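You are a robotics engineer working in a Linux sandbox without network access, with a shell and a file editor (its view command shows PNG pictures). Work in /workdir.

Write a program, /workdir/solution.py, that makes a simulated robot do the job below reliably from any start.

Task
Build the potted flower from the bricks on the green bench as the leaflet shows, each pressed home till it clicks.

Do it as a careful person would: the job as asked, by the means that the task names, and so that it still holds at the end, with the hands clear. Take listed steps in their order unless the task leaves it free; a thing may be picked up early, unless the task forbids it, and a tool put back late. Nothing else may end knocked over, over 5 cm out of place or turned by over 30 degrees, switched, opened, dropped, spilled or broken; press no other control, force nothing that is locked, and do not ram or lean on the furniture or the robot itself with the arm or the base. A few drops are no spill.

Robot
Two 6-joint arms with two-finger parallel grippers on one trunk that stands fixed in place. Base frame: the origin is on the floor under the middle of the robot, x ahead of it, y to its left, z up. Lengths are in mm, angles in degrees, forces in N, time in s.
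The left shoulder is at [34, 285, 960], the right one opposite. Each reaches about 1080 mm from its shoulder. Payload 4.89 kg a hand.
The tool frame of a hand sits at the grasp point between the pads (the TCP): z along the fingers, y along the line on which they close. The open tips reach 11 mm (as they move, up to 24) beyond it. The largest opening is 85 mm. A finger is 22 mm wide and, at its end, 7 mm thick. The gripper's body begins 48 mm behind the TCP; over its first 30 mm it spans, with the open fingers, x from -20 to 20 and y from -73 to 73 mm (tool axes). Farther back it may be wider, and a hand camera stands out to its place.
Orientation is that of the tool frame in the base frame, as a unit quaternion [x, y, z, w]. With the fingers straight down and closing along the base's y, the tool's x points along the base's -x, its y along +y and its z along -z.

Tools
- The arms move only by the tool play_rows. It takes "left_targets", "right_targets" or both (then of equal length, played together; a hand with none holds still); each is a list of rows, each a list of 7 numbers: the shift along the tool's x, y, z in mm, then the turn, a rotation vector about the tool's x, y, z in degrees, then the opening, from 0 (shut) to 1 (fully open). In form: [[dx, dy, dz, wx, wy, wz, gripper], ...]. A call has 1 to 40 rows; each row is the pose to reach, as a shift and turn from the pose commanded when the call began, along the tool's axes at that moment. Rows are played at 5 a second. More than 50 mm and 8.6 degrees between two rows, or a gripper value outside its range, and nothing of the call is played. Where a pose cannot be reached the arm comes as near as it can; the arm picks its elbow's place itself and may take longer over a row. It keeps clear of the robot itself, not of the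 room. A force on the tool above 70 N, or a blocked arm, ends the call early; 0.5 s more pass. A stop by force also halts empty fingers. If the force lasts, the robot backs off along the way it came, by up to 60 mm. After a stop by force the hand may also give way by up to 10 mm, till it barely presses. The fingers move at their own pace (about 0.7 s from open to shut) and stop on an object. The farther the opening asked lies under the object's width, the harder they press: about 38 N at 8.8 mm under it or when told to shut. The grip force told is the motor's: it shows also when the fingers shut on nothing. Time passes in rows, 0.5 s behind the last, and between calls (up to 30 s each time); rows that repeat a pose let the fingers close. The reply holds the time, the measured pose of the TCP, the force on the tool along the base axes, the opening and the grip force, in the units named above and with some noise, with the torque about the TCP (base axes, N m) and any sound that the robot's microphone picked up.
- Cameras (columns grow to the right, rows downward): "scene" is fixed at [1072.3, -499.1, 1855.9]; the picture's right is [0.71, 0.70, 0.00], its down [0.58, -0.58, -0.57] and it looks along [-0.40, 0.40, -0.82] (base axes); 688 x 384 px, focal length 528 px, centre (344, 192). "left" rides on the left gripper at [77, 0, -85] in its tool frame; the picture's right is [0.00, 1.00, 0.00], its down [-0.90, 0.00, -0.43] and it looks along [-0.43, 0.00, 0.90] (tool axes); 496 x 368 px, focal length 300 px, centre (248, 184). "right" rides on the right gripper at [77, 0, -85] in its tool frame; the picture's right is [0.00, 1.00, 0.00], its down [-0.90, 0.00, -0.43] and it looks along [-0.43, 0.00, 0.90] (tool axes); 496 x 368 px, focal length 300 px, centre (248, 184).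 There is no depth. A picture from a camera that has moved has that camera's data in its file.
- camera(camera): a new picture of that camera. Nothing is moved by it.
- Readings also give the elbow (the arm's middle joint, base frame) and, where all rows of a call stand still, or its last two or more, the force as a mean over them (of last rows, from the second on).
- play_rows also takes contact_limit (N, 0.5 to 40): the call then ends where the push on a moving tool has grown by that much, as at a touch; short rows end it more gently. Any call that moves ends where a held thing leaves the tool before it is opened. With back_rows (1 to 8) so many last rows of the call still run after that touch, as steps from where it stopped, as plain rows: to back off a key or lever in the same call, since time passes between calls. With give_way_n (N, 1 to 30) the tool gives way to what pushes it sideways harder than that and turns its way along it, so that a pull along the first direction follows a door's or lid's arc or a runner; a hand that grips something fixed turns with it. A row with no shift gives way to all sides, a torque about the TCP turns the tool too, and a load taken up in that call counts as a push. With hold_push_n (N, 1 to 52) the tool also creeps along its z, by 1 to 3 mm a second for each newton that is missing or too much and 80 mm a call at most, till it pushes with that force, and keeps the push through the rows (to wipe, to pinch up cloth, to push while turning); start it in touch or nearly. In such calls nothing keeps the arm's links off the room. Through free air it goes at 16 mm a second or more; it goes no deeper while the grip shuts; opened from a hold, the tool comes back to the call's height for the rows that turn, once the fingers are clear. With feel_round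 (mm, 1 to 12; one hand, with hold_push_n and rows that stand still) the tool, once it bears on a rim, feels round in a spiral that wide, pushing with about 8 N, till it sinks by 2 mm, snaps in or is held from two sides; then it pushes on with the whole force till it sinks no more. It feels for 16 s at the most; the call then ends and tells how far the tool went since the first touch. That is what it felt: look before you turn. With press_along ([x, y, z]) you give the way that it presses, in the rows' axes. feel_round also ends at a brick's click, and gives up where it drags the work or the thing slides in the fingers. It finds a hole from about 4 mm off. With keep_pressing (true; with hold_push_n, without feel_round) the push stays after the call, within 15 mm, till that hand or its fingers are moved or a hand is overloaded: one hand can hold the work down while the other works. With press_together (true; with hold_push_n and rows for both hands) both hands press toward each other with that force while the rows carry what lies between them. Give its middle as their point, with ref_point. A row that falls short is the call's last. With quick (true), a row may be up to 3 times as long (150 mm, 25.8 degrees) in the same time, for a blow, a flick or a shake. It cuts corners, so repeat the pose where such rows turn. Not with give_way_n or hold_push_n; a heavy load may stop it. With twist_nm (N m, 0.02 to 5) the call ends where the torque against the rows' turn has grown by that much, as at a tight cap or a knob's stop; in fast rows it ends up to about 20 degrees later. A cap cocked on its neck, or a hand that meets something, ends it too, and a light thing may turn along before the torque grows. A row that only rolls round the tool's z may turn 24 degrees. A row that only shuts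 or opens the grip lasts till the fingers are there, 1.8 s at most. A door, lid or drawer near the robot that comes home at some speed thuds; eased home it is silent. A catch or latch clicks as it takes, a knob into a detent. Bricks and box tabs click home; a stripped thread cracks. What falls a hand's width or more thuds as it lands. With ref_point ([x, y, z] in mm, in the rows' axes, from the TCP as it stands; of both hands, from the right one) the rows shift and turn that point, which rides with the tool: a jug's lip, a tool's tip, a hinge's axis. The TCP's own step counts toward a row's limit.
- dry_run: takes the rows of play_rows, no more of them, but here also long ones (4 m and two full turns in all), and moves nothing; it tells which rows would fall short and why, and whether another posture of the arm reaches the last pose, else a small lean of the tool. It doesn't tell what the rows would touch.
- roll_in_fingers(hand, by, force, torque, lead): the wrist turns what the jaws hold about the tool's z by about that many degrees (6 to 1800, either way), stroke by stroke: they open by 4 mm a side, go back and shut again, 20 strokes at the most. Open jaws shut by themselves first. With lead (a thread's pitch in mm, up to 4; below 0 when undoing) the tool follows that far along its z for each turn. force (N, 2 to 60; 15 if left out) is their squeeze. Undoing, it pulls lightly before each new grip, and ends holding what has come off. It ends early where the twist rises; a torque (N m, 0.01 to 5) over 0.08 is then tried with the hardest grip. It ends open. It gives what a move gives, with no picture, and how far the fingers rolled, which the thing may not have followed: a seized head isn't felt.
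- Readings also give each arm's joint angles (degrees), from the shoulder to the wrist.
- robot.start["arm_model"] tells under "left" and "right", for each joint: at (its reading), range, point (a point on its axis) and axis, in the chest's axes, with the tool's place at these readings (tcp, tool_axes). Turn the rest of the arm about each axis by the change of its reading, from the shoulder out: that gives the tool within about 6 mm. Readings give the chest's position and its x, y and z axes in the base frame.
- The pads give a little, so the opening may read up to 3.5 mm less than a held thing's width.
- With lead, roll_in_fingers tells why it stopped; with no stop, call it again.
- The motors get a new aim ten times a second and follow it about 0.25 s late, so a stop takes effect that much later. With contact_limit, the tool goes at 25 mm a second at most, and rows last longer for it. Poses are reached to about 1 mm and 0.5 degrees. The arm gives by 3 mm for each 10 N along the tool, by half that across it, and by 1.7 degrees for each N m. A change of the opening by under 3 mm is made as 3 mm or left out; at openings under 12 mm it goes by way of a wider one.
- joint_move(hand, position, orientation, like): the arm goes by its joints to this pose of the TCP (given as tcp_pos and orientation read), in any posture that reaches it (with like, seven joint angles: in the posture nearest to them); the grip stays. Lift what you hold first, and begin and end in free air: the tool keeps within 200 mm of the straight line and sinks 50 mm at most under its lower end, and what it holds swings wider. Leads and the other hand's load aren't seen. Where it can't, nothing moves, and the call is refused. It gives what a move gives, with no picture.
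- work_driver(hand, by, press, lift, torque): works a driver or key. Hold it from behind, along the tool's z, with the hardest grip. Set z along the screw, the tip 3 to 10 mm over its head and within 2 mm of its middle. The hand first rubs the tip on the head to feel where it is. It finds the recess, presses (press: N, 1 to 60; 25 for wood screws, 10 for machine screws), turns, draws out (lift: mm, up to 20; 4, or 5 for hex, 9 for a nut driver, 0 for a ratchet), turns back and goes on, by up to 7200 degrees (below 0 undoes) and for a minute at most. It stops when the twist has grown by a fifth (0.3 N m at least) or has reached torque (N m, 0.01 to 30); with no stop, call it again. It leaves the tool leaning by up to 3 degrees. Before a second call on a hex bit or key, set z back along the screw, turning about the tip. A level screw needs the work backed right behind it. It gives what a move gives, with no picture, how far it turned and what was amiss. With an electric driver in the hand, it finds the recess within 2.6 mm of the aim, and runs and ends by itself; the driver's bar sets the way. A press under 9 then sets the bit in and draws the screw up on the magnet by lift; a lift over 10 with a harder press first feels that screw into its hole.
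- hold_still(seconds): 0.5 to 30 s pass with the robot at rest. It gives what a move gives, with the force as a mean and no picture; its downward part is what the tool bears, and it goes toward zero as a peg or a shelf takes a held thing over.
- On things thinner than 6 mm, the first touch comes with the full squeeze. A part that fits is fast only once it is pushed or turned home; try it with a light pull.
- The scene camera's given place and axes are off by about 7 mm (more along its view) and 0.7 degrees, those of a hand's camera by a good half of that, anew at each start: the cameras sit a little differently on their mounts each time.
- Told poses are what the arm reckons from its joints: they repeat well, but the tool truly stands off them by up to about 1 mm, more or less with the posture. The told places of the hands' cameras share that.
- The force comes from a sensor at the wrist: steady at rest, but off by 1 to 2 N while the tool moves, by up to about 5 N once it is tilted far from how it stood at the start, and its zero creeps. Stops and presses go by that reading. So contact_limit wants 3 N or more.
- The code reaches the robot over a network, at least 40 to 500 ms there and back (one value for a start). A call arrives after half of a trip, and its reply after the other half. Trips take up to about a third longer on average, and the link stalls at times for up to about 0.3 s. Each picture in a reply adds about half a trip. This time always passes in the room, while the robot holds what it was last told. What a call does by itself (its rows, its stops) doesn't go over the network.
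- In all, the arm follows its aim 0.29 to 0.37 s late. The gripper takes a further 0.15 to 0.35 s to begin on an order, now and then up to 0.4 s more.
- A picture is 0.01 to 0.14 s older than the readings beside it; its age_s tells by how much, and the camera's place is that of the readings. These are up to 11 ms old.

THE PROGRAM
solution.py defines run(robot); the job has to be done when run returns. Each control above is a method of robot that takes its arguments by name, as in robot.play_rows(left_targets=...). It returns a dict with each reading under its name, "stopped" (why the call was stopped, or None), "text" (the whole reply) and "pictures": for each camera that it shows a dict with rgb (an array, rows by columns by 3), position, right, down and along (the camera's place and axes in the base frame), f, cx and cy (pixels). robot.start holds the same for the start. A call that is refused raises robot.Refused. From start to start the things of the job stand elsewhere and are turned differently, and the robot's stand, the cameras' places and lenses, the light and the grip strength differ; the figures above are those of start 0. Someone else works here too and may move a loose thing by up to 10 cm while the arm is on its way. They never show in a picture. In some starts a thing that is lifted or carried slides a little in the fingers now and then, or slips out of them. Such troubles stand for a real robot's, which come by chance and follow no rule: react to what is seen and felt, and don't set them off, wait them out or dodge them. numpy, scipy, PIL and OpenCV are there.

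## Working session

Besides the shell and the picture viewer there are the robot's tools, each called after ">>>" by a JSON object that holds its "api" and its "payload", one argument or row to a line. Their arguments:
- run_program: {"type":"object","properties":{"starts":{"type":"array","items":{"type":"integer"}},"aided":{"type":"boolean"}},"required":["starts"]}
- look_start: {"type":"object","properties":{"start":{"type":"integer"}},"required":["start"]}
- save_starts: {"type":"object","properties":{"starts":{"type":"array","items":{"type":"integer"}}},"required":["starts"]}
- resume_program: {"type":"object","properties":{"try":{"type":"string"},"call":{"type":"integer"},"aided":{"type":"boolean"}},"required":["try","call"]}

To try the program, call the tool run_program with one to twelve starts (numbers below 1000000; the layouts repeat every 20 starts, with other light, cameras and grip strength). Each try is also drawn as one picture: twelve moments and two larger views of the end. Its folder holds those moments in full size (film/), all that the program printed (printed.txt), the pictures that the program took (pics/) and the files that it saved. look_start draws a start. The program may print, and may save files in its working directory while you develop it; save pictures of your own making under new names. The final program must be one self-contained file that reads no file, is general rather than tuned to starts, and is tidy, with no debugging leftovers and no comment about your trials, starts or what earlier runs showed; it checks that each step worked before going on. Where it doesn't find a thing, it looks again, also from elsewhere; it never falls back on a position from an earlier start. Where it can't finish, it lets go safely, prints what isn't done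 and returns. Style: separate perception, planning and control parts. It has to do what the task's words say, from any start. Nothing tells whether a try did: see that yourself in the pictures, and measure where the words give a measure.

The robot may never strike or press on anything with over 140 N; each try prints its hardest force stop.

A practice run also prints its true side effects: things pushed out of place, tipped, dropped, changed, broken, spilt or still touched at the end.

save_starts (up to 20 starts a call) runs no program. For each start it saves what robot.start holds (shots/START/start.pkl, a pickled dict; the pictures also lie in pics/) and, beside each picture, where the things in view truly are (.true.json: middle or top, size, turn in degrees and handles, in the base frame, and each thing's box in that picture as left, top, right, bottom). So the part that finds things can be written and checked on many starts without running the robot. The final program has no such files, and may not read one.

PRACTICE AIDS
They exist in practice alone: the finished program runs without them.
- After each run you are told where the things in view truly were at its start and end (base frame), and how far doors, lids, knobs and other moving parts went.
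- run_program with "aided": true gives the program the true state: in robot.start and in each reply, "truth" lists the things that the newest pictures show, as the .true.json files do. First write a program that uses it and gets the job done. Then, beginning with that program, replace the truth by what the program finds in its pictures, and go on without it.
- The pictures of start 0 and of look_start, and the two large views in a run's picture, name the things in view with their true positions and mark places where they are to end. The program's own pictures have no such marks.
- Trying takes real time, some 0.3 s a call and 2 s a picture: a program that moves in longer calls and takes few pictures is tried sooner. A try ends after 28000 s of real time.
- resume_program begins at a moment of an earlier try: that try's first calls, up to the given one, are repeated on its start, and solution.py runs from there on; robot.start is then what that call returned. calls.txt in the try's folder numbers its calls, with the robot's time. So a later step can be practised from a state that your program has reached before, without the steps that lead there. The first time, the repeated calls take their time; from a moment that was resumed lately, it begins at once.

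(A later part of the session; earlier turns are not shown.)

```bash
cd /workdir; tail -n 14 src/e_job.py; cat src/b_see3.py
```

```text
def run(robot):
    job = Job(robot)
    try:
        job.build()
        print("The potted flower is built.")
    except SETBACKS as trouble:
        if not isinstance(trouble, Trouble): print("CRASH", __import__("traceback").format_exc())  # DEBUG
        left = ", ".join(f"{slot.kind} (step {slot.step})" for slot in SLOTS[job.top.built:])
        print(f"Not finished: {trouble}. Still to be set in: {left}.")
    try:
        job.withdraw()
    except SETBACKS as trouble:
        print(f"The arm could not be parked: {trouble}.")


Fit = namedtuple("Fit", "part edges filled covered seen")


def grown(mask, pixels):
    return cv2.dilate(np.uint8(mask), cv2.getStructuringElement(cv2.MORPH_ELLIPSE, (2 * pixels + 1,) * 2)) > 0


def opened(mask, pixels):
    """The mask without its thin shreds."""
    return cv2.morphologyEx(np.uint8(mask), cv2.MORPH_OPEN, np.ones((pixels, pixels), np.uint8)) > 0


def closed(mask, pixels):
    """The mask without its small holes."""
    return cv2.morphologyEx(np.uint8(mask), cv2.MORPH_CLOSE, np.ones((pixels, pixels), np.uint8)) > 0


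def colour_mask(view, colour):
    return closed(opened(view.shows(colour, "grey") if colour in ("black", "white") else view.shows(colour), 3), 5)


Blob = namedtuple("Blob", "mask middle inland")


def blobs(view, mask, ground, level, least=200, most=16000):
    """The mask's patches of a likely size (in square mm), each with the share of its rim that lies on the ground."""
    count, numbers, stats, middles = cv2.connectedComponentsWithStats(np.uint8(mask))
    for number in range(1, count):
        area = stats[number, cv2.CC_STAT_AREA]
        if area > 40 and least < area / view.scale_at(view.on_level(middles[number], level)) ** 2 < most:
            patch = numbers == number
            rim = grown(patch, 7) & ~grown(patch, 3) & view.open_field
            if rim.any() and ground[rim].mean() > 0.2:
                yield Blob(patch, middles[number], ground[rim].mean())


def blob_frame(view, blob, level):
    """The middle and the diagonal of the smallest rectangle round a blob, seen as lying at that level."""
    middle, sides, _ = cv2.minAreaRect(np.float32(view.on_level(np.argwhere(blob)[:, ::-1] + 0.5, level)[:, :2]))
    return middle, np.hypot(*sides)


def weigh(view, part, mask, free, others):
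    """How far a part's edges and silhouette agree with the picture and with the mask of its colour."""
    match, shape = judge_loose(view, part, others), view.silhouette([part])
    near = grown(shape, min(int(6 * view.scale_at(part.middle)), 20) + 2)
    common, shown = (shape & mask).sum(), (shape & free).sum()
    return Fit(part, match.edges, common / max(shown, 1), (common + 1) / ((near & mask).sum() + 1),
               min(match.seen, shown / max(shape.sum(), 1)))


def merit(fit):
    return 1.5 * fit.edges + fit.filled + fit.covered


def fit_blob(view, blob, free, kind, bench, others):
    """The best way for a part to stand upright on the bench in a blob."""
    middle, diagonal = blob_frame(view, blob, bench + kind.height / 2)
    is_whole = not (grown(blob, 3) & ~free).any()
    radius = np.clip((diagonal - np.hypot(*kind.size[:2])) / 2, 7 if is_whole else kind.size[0] / 2, 50)
    frame = find_near(view, [Part(kind, np.eye(4))], level_pose(*middle, bench, 0), radius,
                      np.arange(0, kind.symmetry, 7.5), others, view.spread)
    return weigh(view, Part(kind, frame), blob, free, others)


def either_way_up(view, part, others):
    """The part as it was fitted or, if its studs hardly show and its underside shows better, turned over."""
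    match = judge(view, [part], others)
    if part.kind.studded and match.pattern < 0.65:
        guess = part.pose @ pose((0, 0, part.kind.top), (180, 0, 0))
        other = Part(part.kind, find_near(view, [Part(part.kind, np.eye(4))], guess, 4, (0,), others, view.spread))
        if judge(view, [other], others).edges > match.edges + 0.1:
            return other
    return part


def parts_in_blob(view, blob, free, colour, bench, others):
    """The parts, lying flat on the bench, that explain a blob."""
    found, kinds = [], [kind for kind in KINDS if kind.colour == colour]
    while blob.sum() > 60 and len(found) < 4:
        best = max((fit_blob(view, blob, free, kind, bench, others) for kind in kinds), key=merit)
        taken = grown(view.silhouette([best.part]), 2)
        could_be_longer = best.part.kind.long < max(kind.long for kind in kinds)
        if (best.seen < 0.7 or best.edges < 0.6 or best.filled < 0.65 or best.covered < 0.78 or merit(best) < 2.65
                or could_be_longer and free[grown(taken, 2)].mean() < 0.97):
            break
        found.append(put_down(either_way_up(view, best.part, others), bench))
        blob = opened(blob & ~taken, 5)
    return found


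class Outline:
    """What one view tells of a part that lies at an odd angle: the patch it must cover, and where it cannot be."""

    WAYS = np.stack([np.cos(np.arange(16) * np.pi / 8), np.sin(np.arange(16) * np.pi / 8)])

    def __init__(self, view, patch, allowed, spot):
        self.view, self.patch, self.scale = view, patch, view.scale_at(spot)
        pixels = np.argwhere(patch)[:, ::-1] + 0.5
        self.middle, self.extent = pixels.mean(0), (pixels @ self.WAYS).max(0)
        self.astray = cv2.distanceTransform(np.uint8(~allowed), cv2.DIST_L2, 3)

    def misfit(self, points):
        """For each set of corner points: the mean square (mm) of how far it strays and how far it falls short."""
        pixels = self.view.project(points)
        misses = (self.view.look_up(self.astray, pixels), self.extent - (pixels @ self.WAYS).max(1))
        return sum(np.mean(np.clip(miss / self.scale, 0, 12) ** 2, 1) for miss in misses)


def meeting_point(outlines, guess):
    """The point nearest to the rays through the middles of the outlines."""
    weight, pull = 0.002 * np.eye(3), 0.002 * guess
    for outline in outlines:
        eye = outline.view.camera[:3, 3]
        ray = outline.view.on_level(outline.middle, guess[2]) - eye
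        across = np.eye(3) - np.outer(ray, ray) / (ray @ ray)
        weight, pull = weight + across, pull + across @ eye
    return np.linalg.solve(weight, pull)


def poses_in_outlines(outlines, kind, spot, bench, others):
    """A few different poses in which a part would show in these outlines, found by a random search."""
    studs = CORNERS[1::2] * (*(kind.size[:2] / 2 - 4.6), kind.top) if kind.studded else np.zeros((0, 3))
    body = np.vstack([CORNERS, CORNERS[:4] * (0, 1, 1)]) + (0, 0, 1)
    shape = np.vstack([body * kind.size / 2, studs]) - (0, 0, kind.top / 2)
    solids = [(part.pose @ pose((0, 0, part.kind.height / 2)), part.kind.size / 2) for part in others
              if np.linalg.norm(part.middle - spot) < 110]
    dice = np.random.default_rng(0)

    def misfit(turns, middles):
        points = middles[:, None] + shape @ turns.transpose(0, 2, 1)
        inner = np.concatenate([points, (points + middles[:, None]) / 2], 1)
        sunk = np.minimum(box_gaps(inner, 0.0, solids, 0.0), points[..., 2].min(1) - bench)
        return sum(outline.misfit(points) for outline in outlines) + 0.3 * sunk ** 2

    turns = Rotation.from_quat(dice.normal(size=(4000, 4))).as_matrix()
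    middles = spot + dice.normal(0, 4, (len(turns), 3))
    kept = np.argsort(misfit(turns, middles))[:400:4]
    turns, middles, chains = turns[kept], middles[kept], np.arange(len(kept))
    for step in np.geomspace(1, 0.06, 30):
        change = step * dice.normal(size=(16, len(chains), 6)) * (np.arange(16) > 0)[:, None, None]
        turns = Rotation.from_rotvec(0.16 * change[..., :3].reshape(-1, 3)).as_matrix() @ np.tile(turns, (16, 1, 1))
        middles = (middles + 4 * change[..., 3:]).reshape(-1, 3)
        costs = misfit(turns, middles)
        kept = costs.reshape(16, -1).argmin(0) * len(chains) + chains
        turns, middles, costs = turns[kept], middles[kept], costs[kept]
    frames = []
    for turn, middle in zip(turns[np.argsort(costs)], middles[np.argsort(costs)]):
        frame = pose(middle)
        frame[:3, :3] = turn
        if all(turn_between(frame @ pose(turn=(0, 0, angle)), other) > 12
               for other in frames for angle in range(0, 360, kind.symmetry)):
            frames += [frame, frame @ pose(turn=(180, 0, 0))]
    return [frame @ pose((0, 0, -kind.top / 2)) for frame in frames[:8]]


def levelled(part, bench):
    """The part laid flat on the bench, if it nearly lies so."""
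    axis = np.abs(part.pose[2, :3]).argmax()
    up = part.pose[:3, axis] * np.sign(part.pose[2, axis])
    if up[2] < np.cos(np.radians(3)) or part.lowest > bench + 2.5:
        return part
    turn = pose(part.middle, np.degrees(np.cross(up, (0, 0, 1)))) @ pose(-part.middle)
    return put_down(Part(part.kind, turn @ part.pose), bench)


def locate(outlines, kinds, spot, bench, others):
    """The part, lying at any angle and height, that best explains the outlines of several views; or None."""
    views, fits = [outline.view for outline in outlines], []
    for kind in kinds:
        for frame in poses_in_outlines(outlines, kind, spot, bench, others):
            part = Part(kind, frame)
            part = Part(kind, settle(views, [Part(kind, np.eye(4))], frame, (4,) * 3 + (8,) * 3, others,
                                     pose(part.middle), (7, 5) + FINE_REACHES))
            matches = [judge_loose(view, part, others) for view in views]
            covered = [grown(outline.view.silhouette([part]), 2)[outline.patch].mean() for outline in outlines]
            if part.lowest > bench - 3 and not any(clash(part, other) for other in others):
                fits.append(Fit(part, *np.mean(matches, 0)[:2], np.mean(covered), 1.0))
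    best = max(fits, key=merit, default=None)
    if best is None or best.edges < 0.55 or best.filled < 0.6 or best.covered < 0.85:
        return None
    return levelled(best.part, bench)


def held_pose(view, held):
    """Where the part truly sits between the fingers (tool frame), or None if it does not show there."""
    group, expected = [Part(held.kind, np.eye(4))], view.tool @ held.pose
    pivot = view.tool @ pose(held.middle)
    fits = [settle([view], group, expected, (3, 1, 0.4, 0.3, 0.4, 0.5), pivot=pivot),
            settle([view], group, expected, (5, 1, 4, 0.5, 6, 0.7), pivot=pivot, reaches=(7, 5) + FINE_REACHES)]
    scores = [judge(view, moved(group, fit)).edges for fit in fits]
    if max(scores) < 0.75:
        trials = [pivot @ pose((x, 0, z), (0, pitch, 0)) @ inverse(pivot) @ expected for x in range(-18, 19, 3)
                  for z in range(-3, 16, 3) for pitch in range(-30, 31, 6)]
        rough = sweep(view, group, trials, shift_grid(3, 1.5))
        fits.append(settle([view], group, rough, (5, 1, 4, 0.5, 6, 0.7), pivot=pivot))
        scores.append(judge(view, moved(group, fits[-1])).edges)
    has_slid = np.linalg.norm(fits[1][:3, 3] - fits[0][:3, 3]) > 1.2 or turn_between(*fits[:2]) > 1.2
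    scores[0] += 0.0 if has_slid else 0.05
    return inverse(view.tool) @ fits[np.argmax(scores)] if max(scores) > 0.6 else None


def seat_pose(view, top, held):
    """Where the next part belongs. The plant may lean a little, so only its top layers are gone by."""
    place, model = SLOTS[top.built].place, assembly(np.eye(4), top.built)
    upper = [part for part in model if part.pose[2, 3] + part.kind.height > place[2, 3] - BRICK - 2]
    lower = moved([part for part in model if part not in upper], top.base)
    seat = settle([view], upper, top.base, (1.5, 1.5, 0.4, 0.3, 0.3, 1), held + lower,
                  pose(carry(top.base, place[:3, 3])), FINE_REACHES[1:]) @ place
    return level_pose(*seat[:3, 3], heading(seat[:3, 0]))


def plant_came_along(before, after, top, held):
    """Whether the plant has left its place between two views, for which the hand rose with the held part."""
    def support(view, frame):
        return judge(view, moved(model, frame), moved([held], view.tool)).edges

    model = assembly(np.eye(4), top.built)
    frame = find_near(before, model, top.base, 15, (-6, 0, 6), moved([held], before.tool), before.spread)
    lifted = after.tool @ inverse(before.tool) @ frame
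    print("   stick", np.round([support(before, frame), support(after, frame), support(after, lifted)], 2))  # DEBUG
    return support(after, frame) < max(support(after, lifted), 0.8 * support(before, frame), 0.55)


def part_in_slot(view, base, number):
    """A slot's part as it shows in the view, and how well it shows."""
    *below, part = assembly(base, number + 1)
    part = Part(part.kind, settle([view], [Part(part.kind, np.eye(4))], part.pose, (0.7, 0.7, 3, 1, 1, 0.7), below,
                                  pose(part.middle), (7, 5) + FINE_REACHES))
    return part, judge(view, [part], below)


def perched(view, kind, plant):
    """The ways for a part to stand on one of the plant's top layers, judged by edges that are not the plant's."""
    rest, group, base = view.beyond(plant), [Part(kind, np.eye(4))], plant[0].pose
    for level in sorted({round(part.pose[2, 3] + part.kind.top) for part in plant})[-3:]:
        frame = find_near(rest, group, shifted(base, (0, 0, level - 0.5 - base[2, 3])), 45,
                          np.arange(0, kind.symmetry, 7.5))
        part = Part(kind, settle([view], group, frame, (3, 3, 1.5, 3, 3, 3), plant))
        match = judge_loose(rest, part, plant)
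        if (match.edges > 0.68 and match.colour > 0.45 and match.seen > 0.25
                and is_over(part, plant, 6) and not any(clash(part, other) for other in plant)):
            yield part


def is_borne_out(match):
    return match.edges > 0.7 and match.colour > 0.45 and match.seen > 0.5


def calibrate(views, base):
    """How the camera truly sits against its told place, from close views of the bare base plate; None if unsure."""
    plate = [Part(BASE, np.eye(4))]
    fits = [(view, find_near(view, plate, base, 18, range(-6, 7, 3), spread=ANY_HEIGHT)) for view in views]
    fits = [(view, fit) for view, fit in fits if judge(view, moved(plate, fit)).edges > 0.65]
    corners, spread = corners_of(plate[0].box), np.array([4, 4, 10, 0.4, 0.4, 0.4, 20, 20, 20])

    def sights(numbers):
        frame = base @ level_pose(*numbers[6:8], 0, numbers[8])
        return [(view, view.told @ pose(numbers[:3], numbers[3:6]), plate, frame, ()) for view, _ in fits]

    def misses(numbers):
        return np.array([view.pinhole(carry(inverse(camera) @ frame, corners)) - view.project(carry(fit, corners))
                         for (view, camera, _, frame, _), (_, fit) in zip(sights(numbers), fits)])

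    while len(fits) >= 3:
        rough = least_squares(lambda numbers: np.append(misses(numbers), numbers / spread), np.zeros(9)).x
        errors = np.mean(misses(rough) ** 2, (1, 2))
        if np.sqrt(errors.mean()) < 1.2:
            numbers = rough + align(lambda change: sights(rough + change), spread, FINE_REACHES[2:])
            return pose(numbers[:3], numbers[3:6])
        del fits[errors.argmax()]
    return None


CELL = 15.0
CELLS = np.stack(np.meshgrid(np.arange(0, 1230, CELL), np.arange(-1230, 1230, CELL), indexing="ij"), -1)
Clue = namedtuple("Clue", "colour spot")


def cells_near(spot, radius):
    return np.linalg.norm(CELLS - spot[:2], axis=2) < radius


def well_seen(cameras, points):
    """For each hand camera and point: whether a part there would show whole and large enough."""
    local = (points - cameras[:, None, :3, 3]) @ cameras[:, :3, :3]
    depth = np.maximum(local[..., 2], 1.0)
    return ((depth < 480) & (np.abs(local[..., 0]) + 40 < 0.78 * depth)
            & (local[..., 1] - 40 > -0.58 * depth) & (local[..., 1] + 20 < 0.16 * depth))


class Worktop:
    """What the pictures so far tell about the bench and the things on it."""

    def __init__(self):
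        self.height = USUAL_BENCH_HEIGHT
        self.leaflet, self.leaflet_margin, self.caution = None, 30.0, 1.0
        self.base, self.built = None, 0
        self.loose, self.clues = [], []
        self.fresh, self.plant_is_fresh = [], False
        self.cluttered, self.hinted = np.zeros((2, *CELLS.shape[:2]), bool)
        self.looked, self.bench_votes = np.zeros((2, *CELLS.shape[:2]))

    @property
    def cells(self):
        return np.dstack([CELLS, np.full(CELLS.shape[:2], self.height)])

    @property
    def bare(self):
        return self.bench_votes > 0

    @property
    def plant(self):
        return [] if self.base is None else assembly(self.base, self.built)

    @property
    def fixtures(self):
        return [] if self.leaflet is None else leaflet_boxes(self.leaflet, self.leaflet_margin * self.caution)

    @property
    def interest(self):
        """How much each cell is worth looking at."""
        return (0.02 + grown(self.bare, 4) + 40 * self.hinted) * 0.1 ** self.looked

    def parts(self, without=None, built=None):
        """The loose parts but one and the plant, as it is or when it has grown so far."""
        plant = self.plant if built is None else assembly(self.base, built)
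        return plant + [part for part in self.loose if part is not without]

    def missing(self, held=()):
        """The kinds of which fewer lie in sight than the rest of the flower needs."""
        needed, known = [slot.kind for slot in SLOTS[self.built:]], [part.kind for part in (*self.loose, *held)]
        return [kind for kind in KINDS if needed.count(kind) > known.count(kind)]

    def hint(self, spot, radius, afresh=True):
        near = cells_near(spot, radius)
        self.hinted |= near
        if afresh:
            self.looked[near] = 0

    def add_clue(self, colour, spot):
        """Notes a place where a part of that colour seems to be, though it could not be made out."""
        self.clues = [clue for clue in self.clues if clue.colour != colour or np.linalg.norm(clue.spot - spot) > 40]
        self.clues.append(Clue(colour, spot))

    def suspect_plant(self):
        """Adds the top of the plant as the last place to look at closely for each missing colour."""
        spot = carry(self.base, (0, 0, self.plant[-1].pose[2, 3] + self.plant[-1].kind.top - self.height + 10))
        self.clues = [Clue(kind.colour, spot) for kind in self.missing()[:2]] + self.clues

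    def doubt(self, part):
        """Forgets a part that was not as expected, so that it is looked for afresh."""
        self.loose = [other for other in self.loose if other is not part]
        self.hint(part.middle, 130)

    def set_height(self, height):
        lift = pose((0, 0, height - self.height))
        self.height, self.base, self.loose = height, lift @ self.base, moved(self.loose, lift)

    def unexplained(self, view, parts):
        """A mask of the picture without the leaflet and these parts."""
        known = view.cover(corners_of(box) for box in self.fixtures[:1]) | grown(view.silhouette(parts), 2)
        return view.open_field & ~known

    def spot_behind(self, view, pixel):
        """Where the middle of a part that shows at this pixel may be: on the plant, or else on the bench."""
        ray = view.on_level(pixel, self.height + np.arange(170, 9, -5)[:, None])
        gaps = box_gaps(ray[:, None], 0.0, [part.box for part in self.plant], 20.0)
        return next((spot for spot, gap in zip(ray, gaps) if gap < 6), ray[-1])

    def note_bench(self, view, held=()):
        """Lets the view vote on each cell: for it if it shows the bench, against it if it shows something unknown."""
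        count, numbers, stats, _ = cv2.connectedComponentsWithStats(np.uint8(opened(view.shows("bench"), 3)))
        if count > 1:
            bench = closed(numbers == 1 + stats[1:, cv2.CC_STAT_AREA].argmax(), 5) & view.open_field
            votes = np.where(bench, 1, -1 * self.unexplained(view, [*self.parts(), *held]))
            self.bench_votes = np.clip(self.bench_votes + view.look_up(votes, view.project(self.cells)), -3, 3)

    def take_overview(self, view):
        """From the fixed camera: where the bench lies, and where something of a wanted colour shows."""
        self.note_bench(view)
        free, level = self.unexplained(view, self.plant + self.loose), self.height + 10
        for colour in {kind.colour for kind in self.missing() + [BASE]}:
            for blob in blobs(view, colour_mask(view, colour) & free, view.shows("bench"), level, least=400):
                self.hint(view.on_level(blob.middle, level), 20)

    def take_in(self, view, held=()):
        """From a hand's camera: brings the plant and the loose parts up to date."""
        self.follow_plant(view, list(held))
        free = self.unexplained(view, self.plant + list(held))
        self.follow_loose(view, free, list(held))
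        self.note_bench(view, held)
        if self.plant_is_fresh and not self.missing(held):
            self.clues, self.hinted[:] = [], False
        in_sight = view.look_up(free, view.project(self.cells))
        self.looked += in_sight & well_seen(view.camera[None], self.cells.reshape(-1, 3)).reshape(in_sight.shape)

    def follow_plant(self, view, held):
        model, found = assembly(np.eye(4), self.built), None
        in_front = held + [part for part in self.loose if not part.stands_on(self.height)]

        def fit(parts, guess, radius, angles):
            frame = find_near(view, parts, guess, radius, angles, in_front, view.spread)
            match = judge(view, moved(parts, frame), in_front)
            return frame if match.edges > 0.65 and match.colour > 0.5 and match.seen > 0.5 else None

        is_due = self.base is not None and judge(view, self.plant, in_front).seen > 0.5
        if is_due:
            found = fit(model, self.base, 6, (0,))
        if is_due and found is None and not held:
            found = fit(assembly(np.eye(4), self.built + 1), self.base, 6, (0,))
        if found is None:
            yaw, level = 0 if self.base is None else heading(self.base[:3, 0]), self.height + PLATE
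            blue = colour_mask(view, BASE.colour) & self.unexplained(view, held if is_due else held + self.plant)
            for blob in blobs(view, blue, view.shows("bench"), level, least=900):
                guess = level_pose(*blob_frame(view, blob.mask, level)[0], self.height, yaw)
                if found is None:
                    guess = find_near(view, model, guess, 40, range(-42, 43, 6), in_front, view.spread)
                    found = fit(model, guess, 8, (-3, 0, 3))
        self.plant_is_fresh = found is not None
        if found is not None:
            self.base = level_pose(*found[:2, 3], self.height, heading(found[:3, 0]))
        elif is_due:
            self.hint(self.base[:3, 3], 150, afresh=False)

    def follow_part(self, view, part, mask, free, others):
        """Whether a known part is due to show in the view, and the part as it shows there or None."""
        on_bench = part.stands_on(self.height)
        if (view.blur_at(part.middle) > 2 * part.blur + 2
                or (weigh(view, part, mask, free, others) if on_bench else judge(view, [part], others)).seen < 0.5):
            return False, None
        frame = find_near(view, [Part(part.kind, np.eye(4))], part.pose, 4, (0,), others, view.spread)
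        if on_bench:
            fit = weigh(view, Part(part.kind, frame), mask, free, others)
            shows = fit.covered > 0.88 and (fit.edges > 0.8 or fit.edges > 0.68 and merit(fit) > 2.6)
        else:
            match = judge(view, [Part(part.kind, frame)], others)
            shows = match.edges > 0.55 and match.colour > 0.55
        return True, put_down(Part(part.kind, frame), part.lowest) if shows else None

    def sharpest(self, view, part):
        """The part as it was just seen, unless that agrees with what a sharper picture has told."""
        blur = view.blur_at(part.middle)
        return next((old for old in self.loose if old.kind == part.kind and 1.5 * old.blur < blur
                     and distance(old.pose, part.pose) < 4 * blur), Part(part.kind, part.pose, blur))

    def with_parts_on_plant(self, view, known):
        """The known parts and any that stand loose on the plant; of two in one place, the one that shows better."""
        part, match = part_in_slot(view, self.base, self.built)
        missing, found = self.missing(), [part] if is_borne_out(match) else []
        if len(missing) < 3:
            found += [part for kind in missing for part in perched(view, kind, self.plant)]
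        for part in found:
            rivals = [part] + [other for other in known if clash(part, other)]
            best = max(rivals, key=lambda rival: judge(view, [rival], self.plant).edges)
            known = [other for other in known if other not in rivals] + [best]
        return known

    def follow_loose(self, view, free, held):
        others = self.plant + held
        masks = {kind.colour: colour_mask(view, kind.colour) & free for kind in KINDS}
        fresh, unseen = [], []
        for part in self.loose:
            is_due, seen = self.follow_part(view, part, masks[part.kind.colour], free, others)
            if seen:
                fresh.append(seen)
            elif is_due and view.shows("bench")[view.silhouette([part]) & view.open_field].mean() > 0.6:
                self.hint(part.middle, 130)
            else:
                unseen.append(part)
        if self.plant_is_fresh and self.built < len(SLOTS) and not held:
            fresh = self.with_parts_on_plant(view, fresh)
        free, puzzles = free & ~grown(view.silhouette(fresh), 2), []
        ground = view.shows("bench") | grown(view.silhouette(fresh + others), 2)
        for colour, mask in masks.items():
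            for blob in blobs(view, mask & free, ground, self.height + 10):
                found = parts_in_blob(view, blob.mask, free, colour, self.height, others)
                fresh += [part for part in found if not any(clash(part, other) for other in fresh + others)]
                if not found and blob.inland > 0.6 and not view.look_up(view.silhouette(unseen), blob.middle):
                    puzzles.append(Clue(colour, self.spot_behind(view, blob.middle)))
        self.fresh = fresh = list(dict.fromkeys(self.sharpest(view, part) for part in fresh))
        self.loose = fresh + [part for part in unseen if not any(clash(part, other) for other in fresh)]
        for clue in puzzles:
            self.add_clue(*clue)
        self.clues = [clue for clue in self.clues
                      if not any(part.kind.colour == clue.colour and np.linalg.norm(part.middle - clue.spot) < 25
                                 for part in fresh)]

    def outline_near(self, view, colour, spot):
        """The outline of the unexplained patch of that colour that shows nearest to a spot, or None."""
        known, mask = self.plant + self.loose, colour_mask(view, colour)
        free = self.unexplained(view, [part for part in known if part.kind.colour == colour])
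        ground, scale, pixel = view.shows("bench") | ~self.unexplained(view, known), view.scale_at(spot), view.project(spot)
        near = [blob for blob in blobs(view, opened(mask & free, 3), ground, spot[2], least=60)
                if np.linalg.norm(blob.middle - pixel) < 90 * scale and blob.inland > 0.45]
        if not near:
            return None
        main = min(near, key=lambda blob: np.linalg.norm(blob.middle - pixel) / np.sqrt(blob.mask.sum()))
        hiding = view.silhouette([part for part in known if part.kind.colour != colour and part.kind != BASE])
        return Outline(view, main.mask, mask | hiding | ~view.open_field, spot)

    def add_stray(self, outlines, colour, spot):
        """Makes out a missing part from its outlines in several views."""
        kinds = [kind for kind in self.missing() if kind.colour == colour]
        part = locate(outlines, kinds, spot, self.height, self.plant + self.loose)
        if part:
            self.loose.append(part)


def clash(first, second):
    """Whether two parts would have to stand in each other."""
    def inside(part, other):
        frame, half = other.box
        core = carry(part.box[0], np.vstack([CORNERS, np.zeros(3)]) * np.maximum(part.box[1] - 6, 0))
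        return (np.abs(carry(inverse(frame), core)) < half).all(1).any()

    return inside(first, second) or inside(second, first)
```

```bash
cd /workdir; cat src/b_see.py src/b_see2.py
```

```text
# ======================================================================================================
# Perception
# ======================================================================================================

LABELS = {name: number for number, name in
          enumerate(("other", "bench", "grey", "white", "black", "red", "orange", "yellow", "green", "blue"))}
BENCH_COLOUR = np.float32([120, 150, 128])
PATTERN_TRUST, EDGE_ERROR = 0.5, 1.5
FINE_REACHES = (4, 3, 2, 1.5, 1.2, 1.2)
ON_BENCH, ANY_HEIGHT = (10, 10, 0.3, 0.05, 0.05, 10), (10, 10, 8, 0.5, 0.5, 10)


def sample(image, pixels):
    """The image, interpolated at an array (rows x columns x 2) of pixel places."""
    return cv2.remap(image, np.float32(pixels - 0.5), None, cv2.INTER_LINEAR, borderMode=cv2.BORDER_REPLICATE)


class View:
    """One picture with its camera. `fix` is how the camera truly sits against its told place, if that is known."""

    def __init__(self, picture, fix=None, opening=None):
        self.told = pose(picture["position"])
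        self.told[:3, :3] = Rotation.from_matrix(np.c_[picture["right"], picture["down"], picture["along"]]).as_matrix()
        self.picture, self.opening = picture, opening
        self.fix, self.spread, self.doubt = (np.eye(4), ANY_HEIGHT, 6.0) if fix is None else (fix, ON_BENCH, 1.5)
        self.focal, self.centre = picture["f"], np.array([picture["cx"], picture["cy"]])
        self.rgb = np.float32(picture["rgb"])
        self.size = np.array(self.rgb.shape[1::-1])

    @property
    def camera(self):
        return self.told @ self.fix

    @property
    def tool(self):
        return self.told @ inverse(CAMERA_MOUNT)

    def pinhole(self, local):
        return self.focal * local[..., :2] / np.maximum(local[..., 2:], 1.0) + self.centre

    def project(self, points):
        return self.pinhole(carry(inverse(self.camera), points))

    def scale_at(self, point):
        """Pixels for each millimetre."""
        return self.focal / max(carry(inverse(self.camera), point)[2], 1.0)

    def blur_at(self, point):
        """How many millimetres of a level top one pixel spans there; one at the least."""
        sight = self.camera[:3, 3] - point
        return max(1.0, sight @ sight / max(sight[2], 1.0) / self.focal)

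    def on_level(self, pixels, height):
        """Where the rays through these pixels meet a level plane."""
        flat = (np.asarray(pixels, float) - self.centre) / self.focal
        rays = np.concatenate([flat, np.ones_like(flat[..., :1])], -1) @ self.camera[:3, :3].T
        return self.camera[:3, 3] + rays * ((self.camera[2, 3] - height) / np.maximum(-rays[..., 2:], 1e-3))

    def look_up(self, image, pixels):
        at = np.clip(pixels, 0, self.size - 1).astype(np.int32)
        return image[at[..., 1], at[..., 0]]

    def cover(self, solids):
        """A mask of where convex solids show, each given by its corners."""
        mask = np.zeros(self.rgb.shape[:2], np.uint8)
        for corners in solids:
            if carry(inverse(self.camera), corners)[:, 2].max() > 10:
                hull = cv2.convexHull(np.int32(np.clip(self.project(corners) - 0.5, -1e4, 1e4) * 8))
                cv2.fillConvexPoly(mask, hull, 1, shift=3)
        return mask > 0

    def silhouette(self, parts):
        return self.cover(carry(part.pose, solid) for part in parts for solid in solid_model(part.kind))

    @cached_property
    def open_field(self):
        """A mask of the pixels that are neither on the border nor behind the hand's own fingers."""
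        mask = np.zeros(self.rgb.shape[:2], np.uint8)
        mask[3:-3, 3:-3] = 1
        if self.opening is not None:
            balls = np.vstack(hand_balls(round(self.opening)))
            local = carry(inverse(CAMERA_MOUNT @ self.fix), balls[:, :3])
            for middle, radius in zip(local, balls[:, 3]):
                if middle[2] > 2 * radius:
                    spot = tuple(int(value) for value in self.pinhole(middle))
                    cv2.circle(mask, spot, int(self.focal * (1.25 * radius + self.doubt) / middle[2]), 0, -1)
        return mask > 0

    @cached_property
    def smooth(self):
        return cv2.GaussianBlur(self.rgb, (0, 0), 0.7)

    @cached_property
    def labels(self):
        """A colour name for each pixel, judged against the bench round it to cancel light and colour cast."""
        image = cv2.GaussianBlur(self.rgb, (0, 0), 1.0)
        hue, saturation, value = cv2.split(cv2.cvtColor(image / 255, cv2.COLOR_RGB2HSV))
        bench = (hue > 70) & (hue < 190) & (saturation > 0.08) & (saturation < 0.42) & (value > 0.2)
        usual = np.median(image[bench], 0) if bench.sum() > 500 else BENCH_COLOUR
        for _ in range(2):
            weighted = np.dstack([image, np.ones_like(hue)]) * bench[..., None]
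            local = cv2.GaussianBlur(cv2.resize(weighted, None, fx=0.125, fy=0.125, interpolation=cv2.INTER_AREA),
                                     (0, 0), 4)
            local = cv2.resize((local[..., :3] + 0.02 * usual) / (local[..., 3:] + 0.02), tuple(self.size))
            hue, saturation, value = cv2.split(cv2.cvtColor(image / local * BENCH_COLOUR / 150, cv2.COLOR_RGB2HSV))
            bench = (hue > 95) & (hue < 175) & (saturation > 0.115) & (saturation < 0.36) & (value > 0.4)
        hue = (hue + 40) % 360 - 40
        pale = saturation < 0.115
        tests = {"bench": bench,
                 "white": (saturation < 0.2) & (value > 1.15),
                 "black": ((saturation < 0.38) & (value < 0.45)) | (pale & (value < 0.7)),
                 "grey": pale,
                 "red": (hue < 11) & (saturation > 0.2),
                 "orange": (hue < 34) & (saturation > 0.25),
                 "yellow": (hue > 34) & (hue < 65) & (saturation > 0.3),
                 "green": (hue > 105) & (hue < 165) & (saturation > 0.36),
                 "blue": (hue > 200) & (hue < 255)}
        return np.select(list(tests.values()), [LABELS[name] for name in tests]).astype(np.uint8)

    def shows(self, *colours):
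        return np.any([self.labels == LABELS[colour] for colour in colours], 0) & self.open_field

    @cached_property
    def slopes(self):
        return [cv2.Sobel(self.smooth, cv2.CV_32F, 1 - axis, axis, scale=0.125) for axis in (0, 1)]

    @cached_property
    def noise(self):
        """The colour slope (levels for each pixel) that grain alone makes."""
        return max(0.8, float(np.median(np.linalg.norm(self.slopes[0][::3, ::3], axis=2))))

    @cached_property
    def grain(self):
        """Edge directions as complex numbers of doubled angle: size 1 on a clear edge, 0 on plain ground."""
        x, y = self.slopes
        xx, yy, xy = (cv2.GaussianBlur((a * b).sum(2), (0, 0), 0.8) for a, b in ((x, x), (y, y), (x, y)))
        return np.complex64((xx - yy + 2j * xy) / (xx + yy + (4 * self.noise) ** 2) * self.open_field)

    def beyond(self, parts):
        """The same view, blind along the edges that these parts account for."""
        points, directions, _ = visible_edges(self, parts)
        strokes = self.project(points[:, None] + directions[:, None] * [[-1.2], [1.2]]) - 0.5
        lines = cv2.polylines(np.zeros(self.rgb.shape[:2], np.uint8), np.int32(strokes * 8), False, 1, 2, shift=3)
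        grain, rest = self.grain, copy(self)
        rest.open_field, rest.grain = self.open_field & (lines == 0), grain * (lines == 0)
        return rest


@lru_cache(maxsize=None)
def solid_model(kind):
    """The corners of a part's body and of each of its studs."""
    angles = np.arange(8) * np.pi / 4
    stud = np.array([(STUD_RADII[0] * np.cos(a), STUD_RADII[0] * np.sin(a), z)
                     for a in angles for z in (kind.height, kind.top)])
    return [(CORNERS + (0, 0, 1)) * kind.size / 2] + [stud + (x, y, 0) for x, y in kind.studs]


def rim_points(kind, inset):
    """Points round the underside, so far in from its edge, each with the direction of that edge."""
    half, axes = kind.size / 2 - inset, np.eye(3)
    return np.array([(t * (half[along] - 2) * axes[along] + side * half[1 - along] * axes[1 - along], axes[along])
                     for along in (0, 1) for side in (-1, 1) for t in np.linspace(-1, 1, int(half[along] / 2))])


@lru_cache(maxsize=None)
def edge_model(kind):
    """Points on a part's edges, each as five rows: place, direction, the two faces' normals, the faces' widths.

    The last number marks the fine pattern: the studs on top, the tubes and the rim underneath.
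    """
    rows, size, axes = [], kind.size - (2 * BEVEL, 2 * BEVEL, 0), np.eye(3)
    for along, first, second in ((0, 1, 2), (1, 0, 2), (2, 0, 1)):
        for a, b in ((-1, -1), (-1, 1), (1, -1), (1, 1)):
            corner = (a * axes[first] + b * axes[second] + axes[2]) * size / 2
            for t in np.linspace(-1, 1, int(size[along] / 2.2)) * (size[along] / 2 - 1.5):
                rows.append((corner + t * axes[along], axes[along], a * axes[first], b * axes[second],
                             (size[second], size[first], 0)))
    for middles, radii, z, face in ((kind.studs, STUD_RADII, kind.top, axes[2]), (kind.tubes, TUBE_RADII, 0, -axes[2])):
        for x, y in middles:
            for step in range(20):
                radius, c, s = radii[step % 2], np.cos(step * np.pi / 10), np.sin(step * np.pi / 10)
                rows.append(((x + radius * c, y + radius * s, z), (-s, c, 0), face, face, (99, 99, 1)))
    rows += [(*row, -axes[2], -axes[2], (99, 99, 1)) for row in rim_points(kind, WALL)]
    return np.array(rows, float)


def hidden_by(part, eye, points):
    """Which of the points the part's body or studs hide from the eye."""
    to_part = inverse(part.pose)
    start = carry(to_part, points)
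    way = carry(to_part, eye) - start
    way[np.abs(way) < 1e-9] = 1e-9
    half = part.kind.size / 2 - (BEVEL, BEVEL, 0) - 0.05
    low, high = ((0, 0, part.kind.height / 2) + np.array([-half, half])[:, None] - start) / way
    enter, leave = np.minimum(low, high).max(1), np.maximum(low, high).min(1)
    hidden = (enter < leave) & (leave > 0)
    if part.kind.studded:
        for level in part.kind.height + STUD_HEIGHT * np.array([0.0, 0.33, 0.66, 0.98]):
            t = (level - start[:, 2]) / way[:, 2]
            spot = start[:, :2] + t[:, None] * way[:, :2]
            hidden |= ((t > -1e-6) & (np.abs(spot) < half[:2]).all(1)
                       & (np.linalg.norm(spot % PITCH - PITCH / 2, axis=1) < STUD_RADII[0] + 0.3))
    return hidden


def unhidden(view, points, parts):
    eye = view.camera[:3, 3]
    seen = np.ones(len(points), bool)
    for part in parts:
        seen[seen] = ~hidden_by(part, eye, points[seen])
    return seen


def visible_edges(view, parts, others=()):
    """The edge points of the parts that face the camera unhidden: places, directions, whether in the pattern."""
    eye, found = view.camera[:3, 3], []
    for part in parts:
        model = edge_model(part.kind)
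        sight = carry(inverse(part.pose), eye) - model[:, 0]
        facing = np.einsum("nkj,nj->nk", model[:, 2:4], sight) / np.sum(sight ** 2, 1, keepdims=True)
        breadth = facing * model[:, 4, :2] * view.focal
        model = model[(breadth.max(1) > 0) & ((breadth.min(1) <= 0) | (breadth.min(1) > 3))]
        found.append(np.c_[carry(part.pose, model[:, 0]), model[:, 1] @ part.pose[:3, :3].T, model[:, 4, 2]])
    found = np.vstack(found)
    found = found[unhidden(view, found[:, :3], [*parts, *others])]
    return found[:, :3], found[:, 3:6], found[:, 6] > 0


def visible_faces(view, parts, others=()):
    """Points spread over the parts' unhidden faces, with the colour label that each should show."""
    eye, points, labels = view.camera[:3, 3], [], []
    for part in parts:
        half = part.kind.size / 2
        ticks = [np.linspace(-1, 1, max(1, round(h / 4))) * (h - 4) if h > 5 else np.zeros(1) for h in half]
        for axis in range(3):
            side = np.sign((carry(inverse(part.pose), eye) - (0, 0, half[2]))[axis])
            if axis == 2 or half[2] > 5:
                grid = np.meshgrid(*[[side * half[i]] if i == axis else ticks[i] for i in range(3)])
                face = np.stack(grid, -1).reshape(-1, 3) + (0, 0, half[2] + 0.1 * (axis == 2))
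                face = rim_points(part.kind, WALL / 2)[:, 0] if axis == 2 and side < 0 else face
                points.append(carry(part.pose, face))
                labels.append(np.full(len(face), LABELS[part.kind.colour]))
    points, labels = np.vstack(points), np.concatenate(labels)
    seen = unhidden(view, points, [*parts, *others])
    return points[seen], labels[seen]


def image_normals(view, points, directions):
    pixels = view.project(points)
    along = view.project(points + 0.1 * directions) - pixels
    along /= np.maximum(np.linalg.norm(along, axis=1, keepdims=True), 1e-9)
    return pixels, along[:, ::-1] * (1, -1)


def nearest_edges(view, pixels, normals, reach):
    """Along each normal: the offset of the most likely picture edge, and how clear it is (0 to 1)."""
    steps = np.arange(-np.ceil(reach + 1), np.ceil(reach + 1) + 0.1, 0.5)
    line = pixels[:, None] + steps[None, :, None] * normals[:, None]
    along = (normals[:, ::-1] * (1, -1))[:, None]
    profile = sum(sample(view.smooth, line + aside * along) for aside in (-0.8, 0, 0.8)) / 3
    slope = np.linalg.norm(profile[:, 2:] - profile[:, :-2], axis=2)
    before, at, after = slope[:, :-2], slope[:, 1:-1], slope[:, 2:]
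    peak = (at >= before) & (at > after)
    offsets = steps[2:-2] + 0.25 * (before - after) / np.minimum(before - 2 * at + after, -1e-6)
    merit = peak * np.sqrt(at) * np.exp(-np.minimum((offsets / reach) ** 2, 50))
    best = (np.arange(len(pixels)), merit.argmax(1))
    clear = at[best] ** 2 / (at[best] ** 2 + (5 * view.noise) ** 2)
    return np.where(peak[best], offsets[best], 0), clear * peak[best]


def align(sights, spread, reaches=FINE_REACHES):
    """Finds the numbers that lay model edges on picture edges.

    `sights(numbers)` lists (view, camera pose, parts, the pose to carry them by, things in front of them);
    `spread` is how far each number is expected to stray from zero.
    """
    spread, numbers = np.array(spread, float), np.zeros(len(spread))
    for reach in reaches:
        matches = []
        for view, camera, parts, frame, others in sights(numbers):
            undo = view.camera @ inverse(camera) @ frame
            points, directions, fine = visible_edges(view, [Part(p.kind, undo @ p.pose) for p in parts], others)
            pixels, normals = image_normals(view, points, directions)
            keep = view.look_up(view.open_field, pixels) & (~fine | (reach <= 4))
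            if keep.sum() < 12:
                return None
            pixels, normals = pixels[keep], normals[keep]
            offsets, clear = nearest_edges(view, pixels, normals, reach)
            matches.append((carry(inverse(undo), points[keep]), normals, np.sum(pixels * normals, 1) + offsets,
                            clear * np.where(fine[keep], PATTERN_TRUST, 1.0)))

        def misses(trial):
            return np.concatenate([np.sum(view.pinhole(carry(inverse(camera) @ frame, points)) * normals, 1) - aim
                                   for (view, camera, _, frame, _), (points, normals, aim, _)
                                   in zip(sights(trial), matches)])

        trust, miss = np.concatenate([match[3] for match in matches]), misses(numbers)
        slopes = np.stack([misses(numbers + 0.01 * unit) - miss for unit in np.eye(len(spread))], 1) / 0.01
        step = np.zeros(len(spread))
        for _ in range(4):
            weights = trust / (1 + ((miss + slopes @ step) / (0.4 * reach)) ** 2) ** 2 / EDGE_ERROR ** 2
            step = -np.linalg.solve(slopes.T @ (weights[:, None] * slopes) + np.diag(spread ** -2.0),
                                    slopes.T @ (weights * miss) + numbers / spread ** 2)
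        numbers = numbers + step
    return numbers


def settle(views, parts, frame, spread, others=(), pivot=None, reaches=FINE_REACHES):
    """Refines the pose of a rigid group; it may shift along and turn about the pivot's axes within `spread`."""
    pivot = pose(frame[:3, 3]) if pivot is None else pivot
    rest = inverse(pivot) @ frame

    def placed(numbers):
        return pivot @ pose(numbers[:3], numbers[3:]) @ rest

    numbers = align(lambda trial: [(view, view.camera, parts, placed(trial), others) for view in views],
                    spread, reaches)
    return frame if numbers is None else placed(numbers)


Match = namedtuple("Match", "edges colour seen pattern")


def judge(view, parts, others=()):
    """How well the picture bears the parts out: the share of edges, of colour, and of the parts that is in view."""
    points, directions, fine = visible_edges(view, parts, others)
    pixels, normals = image_normals(view, points, directions)
    keep = view.look_up(view.open_field, pixels)
    faces, labels = visible_faces(view, parts, others)
    spots = view.project(faces)
    shown = view.look_up(view.open_field, spots)
    if keep.sum() < 12 or not shown.any():
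        return Match(0.0, 0.0, 0.0, 0.0)
    offsets, clear = nearest_edges(view, pixels[keep], normals[keep], 2.0)
    agree = (view.look_up(view.grain, pixels[keep]) * np.conj(normals[keep] @ (1, 1j)) ** 2).real > 0
    support = np.sqrt(clear) * agree * (np.abs(offsets) < 1.2)
    edges = np.mean([support[group].mean() for group in (fine[keep], ~fine[keep]) if group.sum() > 5])
    colour = np.mean(view.look_up(view.labels, spots[shown]) == labels[shown])
    return Match(edges, colour, keep.mean(), support[fine[keep]].sum() / max(fine[keep].sum(), 1))


def judge_loose(view, part, others):
    """The same for one loose part. A tile has no studs to go by, so its top must not show the underside's pattern."""
    match = judge(view, [part], others)
    if not part.kind.studded and not match.pattern:
        turned_over = Part(part.kind, part.pose @ pose((0, 0, part.kind.height), (180, 0, 0)))
        if judge(view, [turned_over], others).pattern > 0.5:
            return match._replace(edges=0.0)
    return match


def thinned(array, count):
    return array[np.linspace(0, len(array) - 1, min(len(array), count)).astype(int)]


def sweep(view, parts, frames, shifts, others=()):
    """Tries each pose at each shift in the picture; gives the one that fits best, shifted level."""
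    best_score, best = -1.0, frames[0]
    for frame in frames:
        placed = moved(parts, frame)
        points, directions, fine = visible_edges(view, placed, others)
        faces, labels = visible_faces(view, placed, others)
        if len(points) < 12 or not len(faces):
            continue
        spots = view.project(thinned(faces, 30))
        score = 0.5 * (view.look_up(view.labels, spots + shifts[:, None]) == thinned(labels, 30)).mean(1)
        likely = np.argsort(-score, kind="stable")[:500]
        score = score[likely]
        for group, share in ((fine, 0.4), (~fine, 0.6 if fine.any() else 1.0)):
            if group.any():
                pixels, normals = image_normals(view, thinned(points[group], 70), thinned(directions[group], 70))
                grain = view.look_up(view.grain, pixels + shifts[likely, None])
                score += share * (grain @ np.complex64(np.conj(normals @ (1, 1j)) ** 2)).real / len(pixels)
        if score.max() > best_score:
            middle = points.mean(0)
            way = view.on_level(view.project(middle) + shifts[likely[score.argmax()]], middle[2]) - middle
            best_score, best = score.max(), shifted(frame, way)
    return best


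def shift_grid(radius, step):
    ticks = np.arange(-int(radius / step), int(radius / step) + 1) * step
    grid = np.stack(np.meshgrid(ticks, ticks), -1).reshape(-1, 2)
    return np.float32(grid[np.linalg.norm(grid, axis=1) <= radius + 1e-6])


def turned(frame, angles):
    """The pose turned about the upright through its own origin, once for each angle."""
    return [level_pose(*frame[:3, 3], angle) @ pose(-frame[:3, 3]) @ frame for angle in angles]


def find_near(view, parts, frame, radius, angles, others=(), spread=ON_BENCH):
    """The pose of a rigid group that lies within the radius of a guess, turned by one of the angles."""
    scale, loose_height = view.scale_at(frame[:3, 3]), spread[2] > 2
    step = max(1.5, 1.2 * scale)
    frame = sweep(view, parts, turned(frame, angles), shift_grid(radius * scale, step), others)
    if loose_height:
        sight = (frame - view.camera)[:3, 3] / distance(frame, view.camera)
        frames = [shifted(trial, depth * sight) for trial in turned(frame, (-3, 0, 3)) for depth in range(-24, 25, 4)]
        frame = sweep(view, parts, frames, shift_grid(15 * step, step), others)
    frame = sweep(view, parts, turned(frame, (-4, -2, 0, 2, 4)), shift_grid(3 * step, step / 2), others)
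    return settle([view], parts, frame, spread, others, reaches=(7, 5, 5) * loose_height + FINE_REACHES)


@lru_cache(maxsize=None)
def leaflet_probes():
    """Points in the leaflet's frame, with what each earns if it shows paper and if it shows bench."""
    half, lean = LEAFLET_WIDTH / 2, pose(turn=(-LEAFLET_LEAN, 0, 0))
    across, up = np.linspace(25 - half, half - 25, 12), np.linspace(25, LEAFLET_HEIGHT - 25, 7)
    rows = [(*carry(lean, (x, 0, z)), 0.5, -0.5) for x in across[::2] for z in up[1::2]]
    for gap in (4, 10, 22):
        rows += [(*carry(lean, (x, 0, gap)), 1, -1) for x in across]
        rows += [(x, -gap, 0, -1, 1) for x in across]
        for side in (-1, 1):
            rows += [(*carry(lean, (side * (half - gap), 0, z)), 1, -1) for z in up]
            rows += [(*carry(lean, (side * (half + gap), 0, z)), -0.5, 0.3) for z in up]
    return np.array(rows, np.float32)


def leaflet_scores(view, trials, bench):
    """How well each trial (x, y, yaw of the leaflet's lower edge) parts paper from bench, up to 1."""
    probes = leaflet_probes()
    foot, turn = trials[:, :2] @ (1, 1j), np.exp(1j * np.radians(trials[:, 2]))
    flat = foot[:, None] + turn[:, None] * (probes[:, :2] @ (1, 1j))
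    pixels = view.project(np.stack([flat.real, flat.imag, np.broadcast_to(probes[:, 2] + bench, flat.shape)], -1))
    earned = (view.look_up(view.shows("white", "grey"), pixels) @ probes[:, 3]
              + view.look_up(view.shows("bench"), pixels) @ probes[:, 4])
    eye = (view.camera[:2, 3] @ (1, 1j) - foot) / turn
    height, lean = view.camera[2, 3] - bench, np.radians(LEAFLET_LEAN)
    facing = (height * np.sin(lean) - eye.imag * np.cos(lean)) / np.hypot(np.abs(eye), height)
    return earned * np.clip(facing / 0.35, 0, 1) / np.maximum(probes[:, 3:].max(1), 0).sum()


def leaflet_share(view, leaflet):
    return leaflet_scores(view, np.array([[*leaflet[:2, 3], heading(leaflet[:3, 0])]]), leaflet[2, 3])[0]


def find_leaflet(views, bench):
    """The leaflet's pose and the largest share of its outline that one view bears out."""
    def scores(trials):
        return sum(leaflet_scores(view, trials, bench) * (0.5 if view.opening is None else 1) for view in views)

    seeds = []
    for view in views:
        border = grown(opened(view.shows("white", "grey"), 3), 5) & view.shows("bench")
        seeds.append(view.on_level(np.argwhere(border)[:, ::-1], bench)[:, :2])
    seeds = np.unique(np.round(np.vstack(seeds) / 20), axis=0) * 20
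    seeds = seeds[np.linalg.norm(seeds, axis=1) < 1500]
    if not len(seeds):
        return None, 0.0
    batches = [np.c_[seeds, np.full(len(seeds), yaw)] for yaw in range(0, 360, 6)]
    best = np.vstack(batches)[np.concatenate([scores(batch) for batch in batches]).argmax()]
    for shift, turn in ((12, 2.0), (5, 1.0), (2, 0.4)):
        ticks = np.arange(-4, 5)
        trials = best + np.stack(np.meshgrid(ticks * shift, ticks * shift, ticks * turn), -1).reshape(-1, 3)
        best = trials[scores(trials).argmax()]
    leaflet = level_pose(*best[:2], bench, best[2])
    return leaflet, max(leaflet_share(view, leaflet) for view in views)
```

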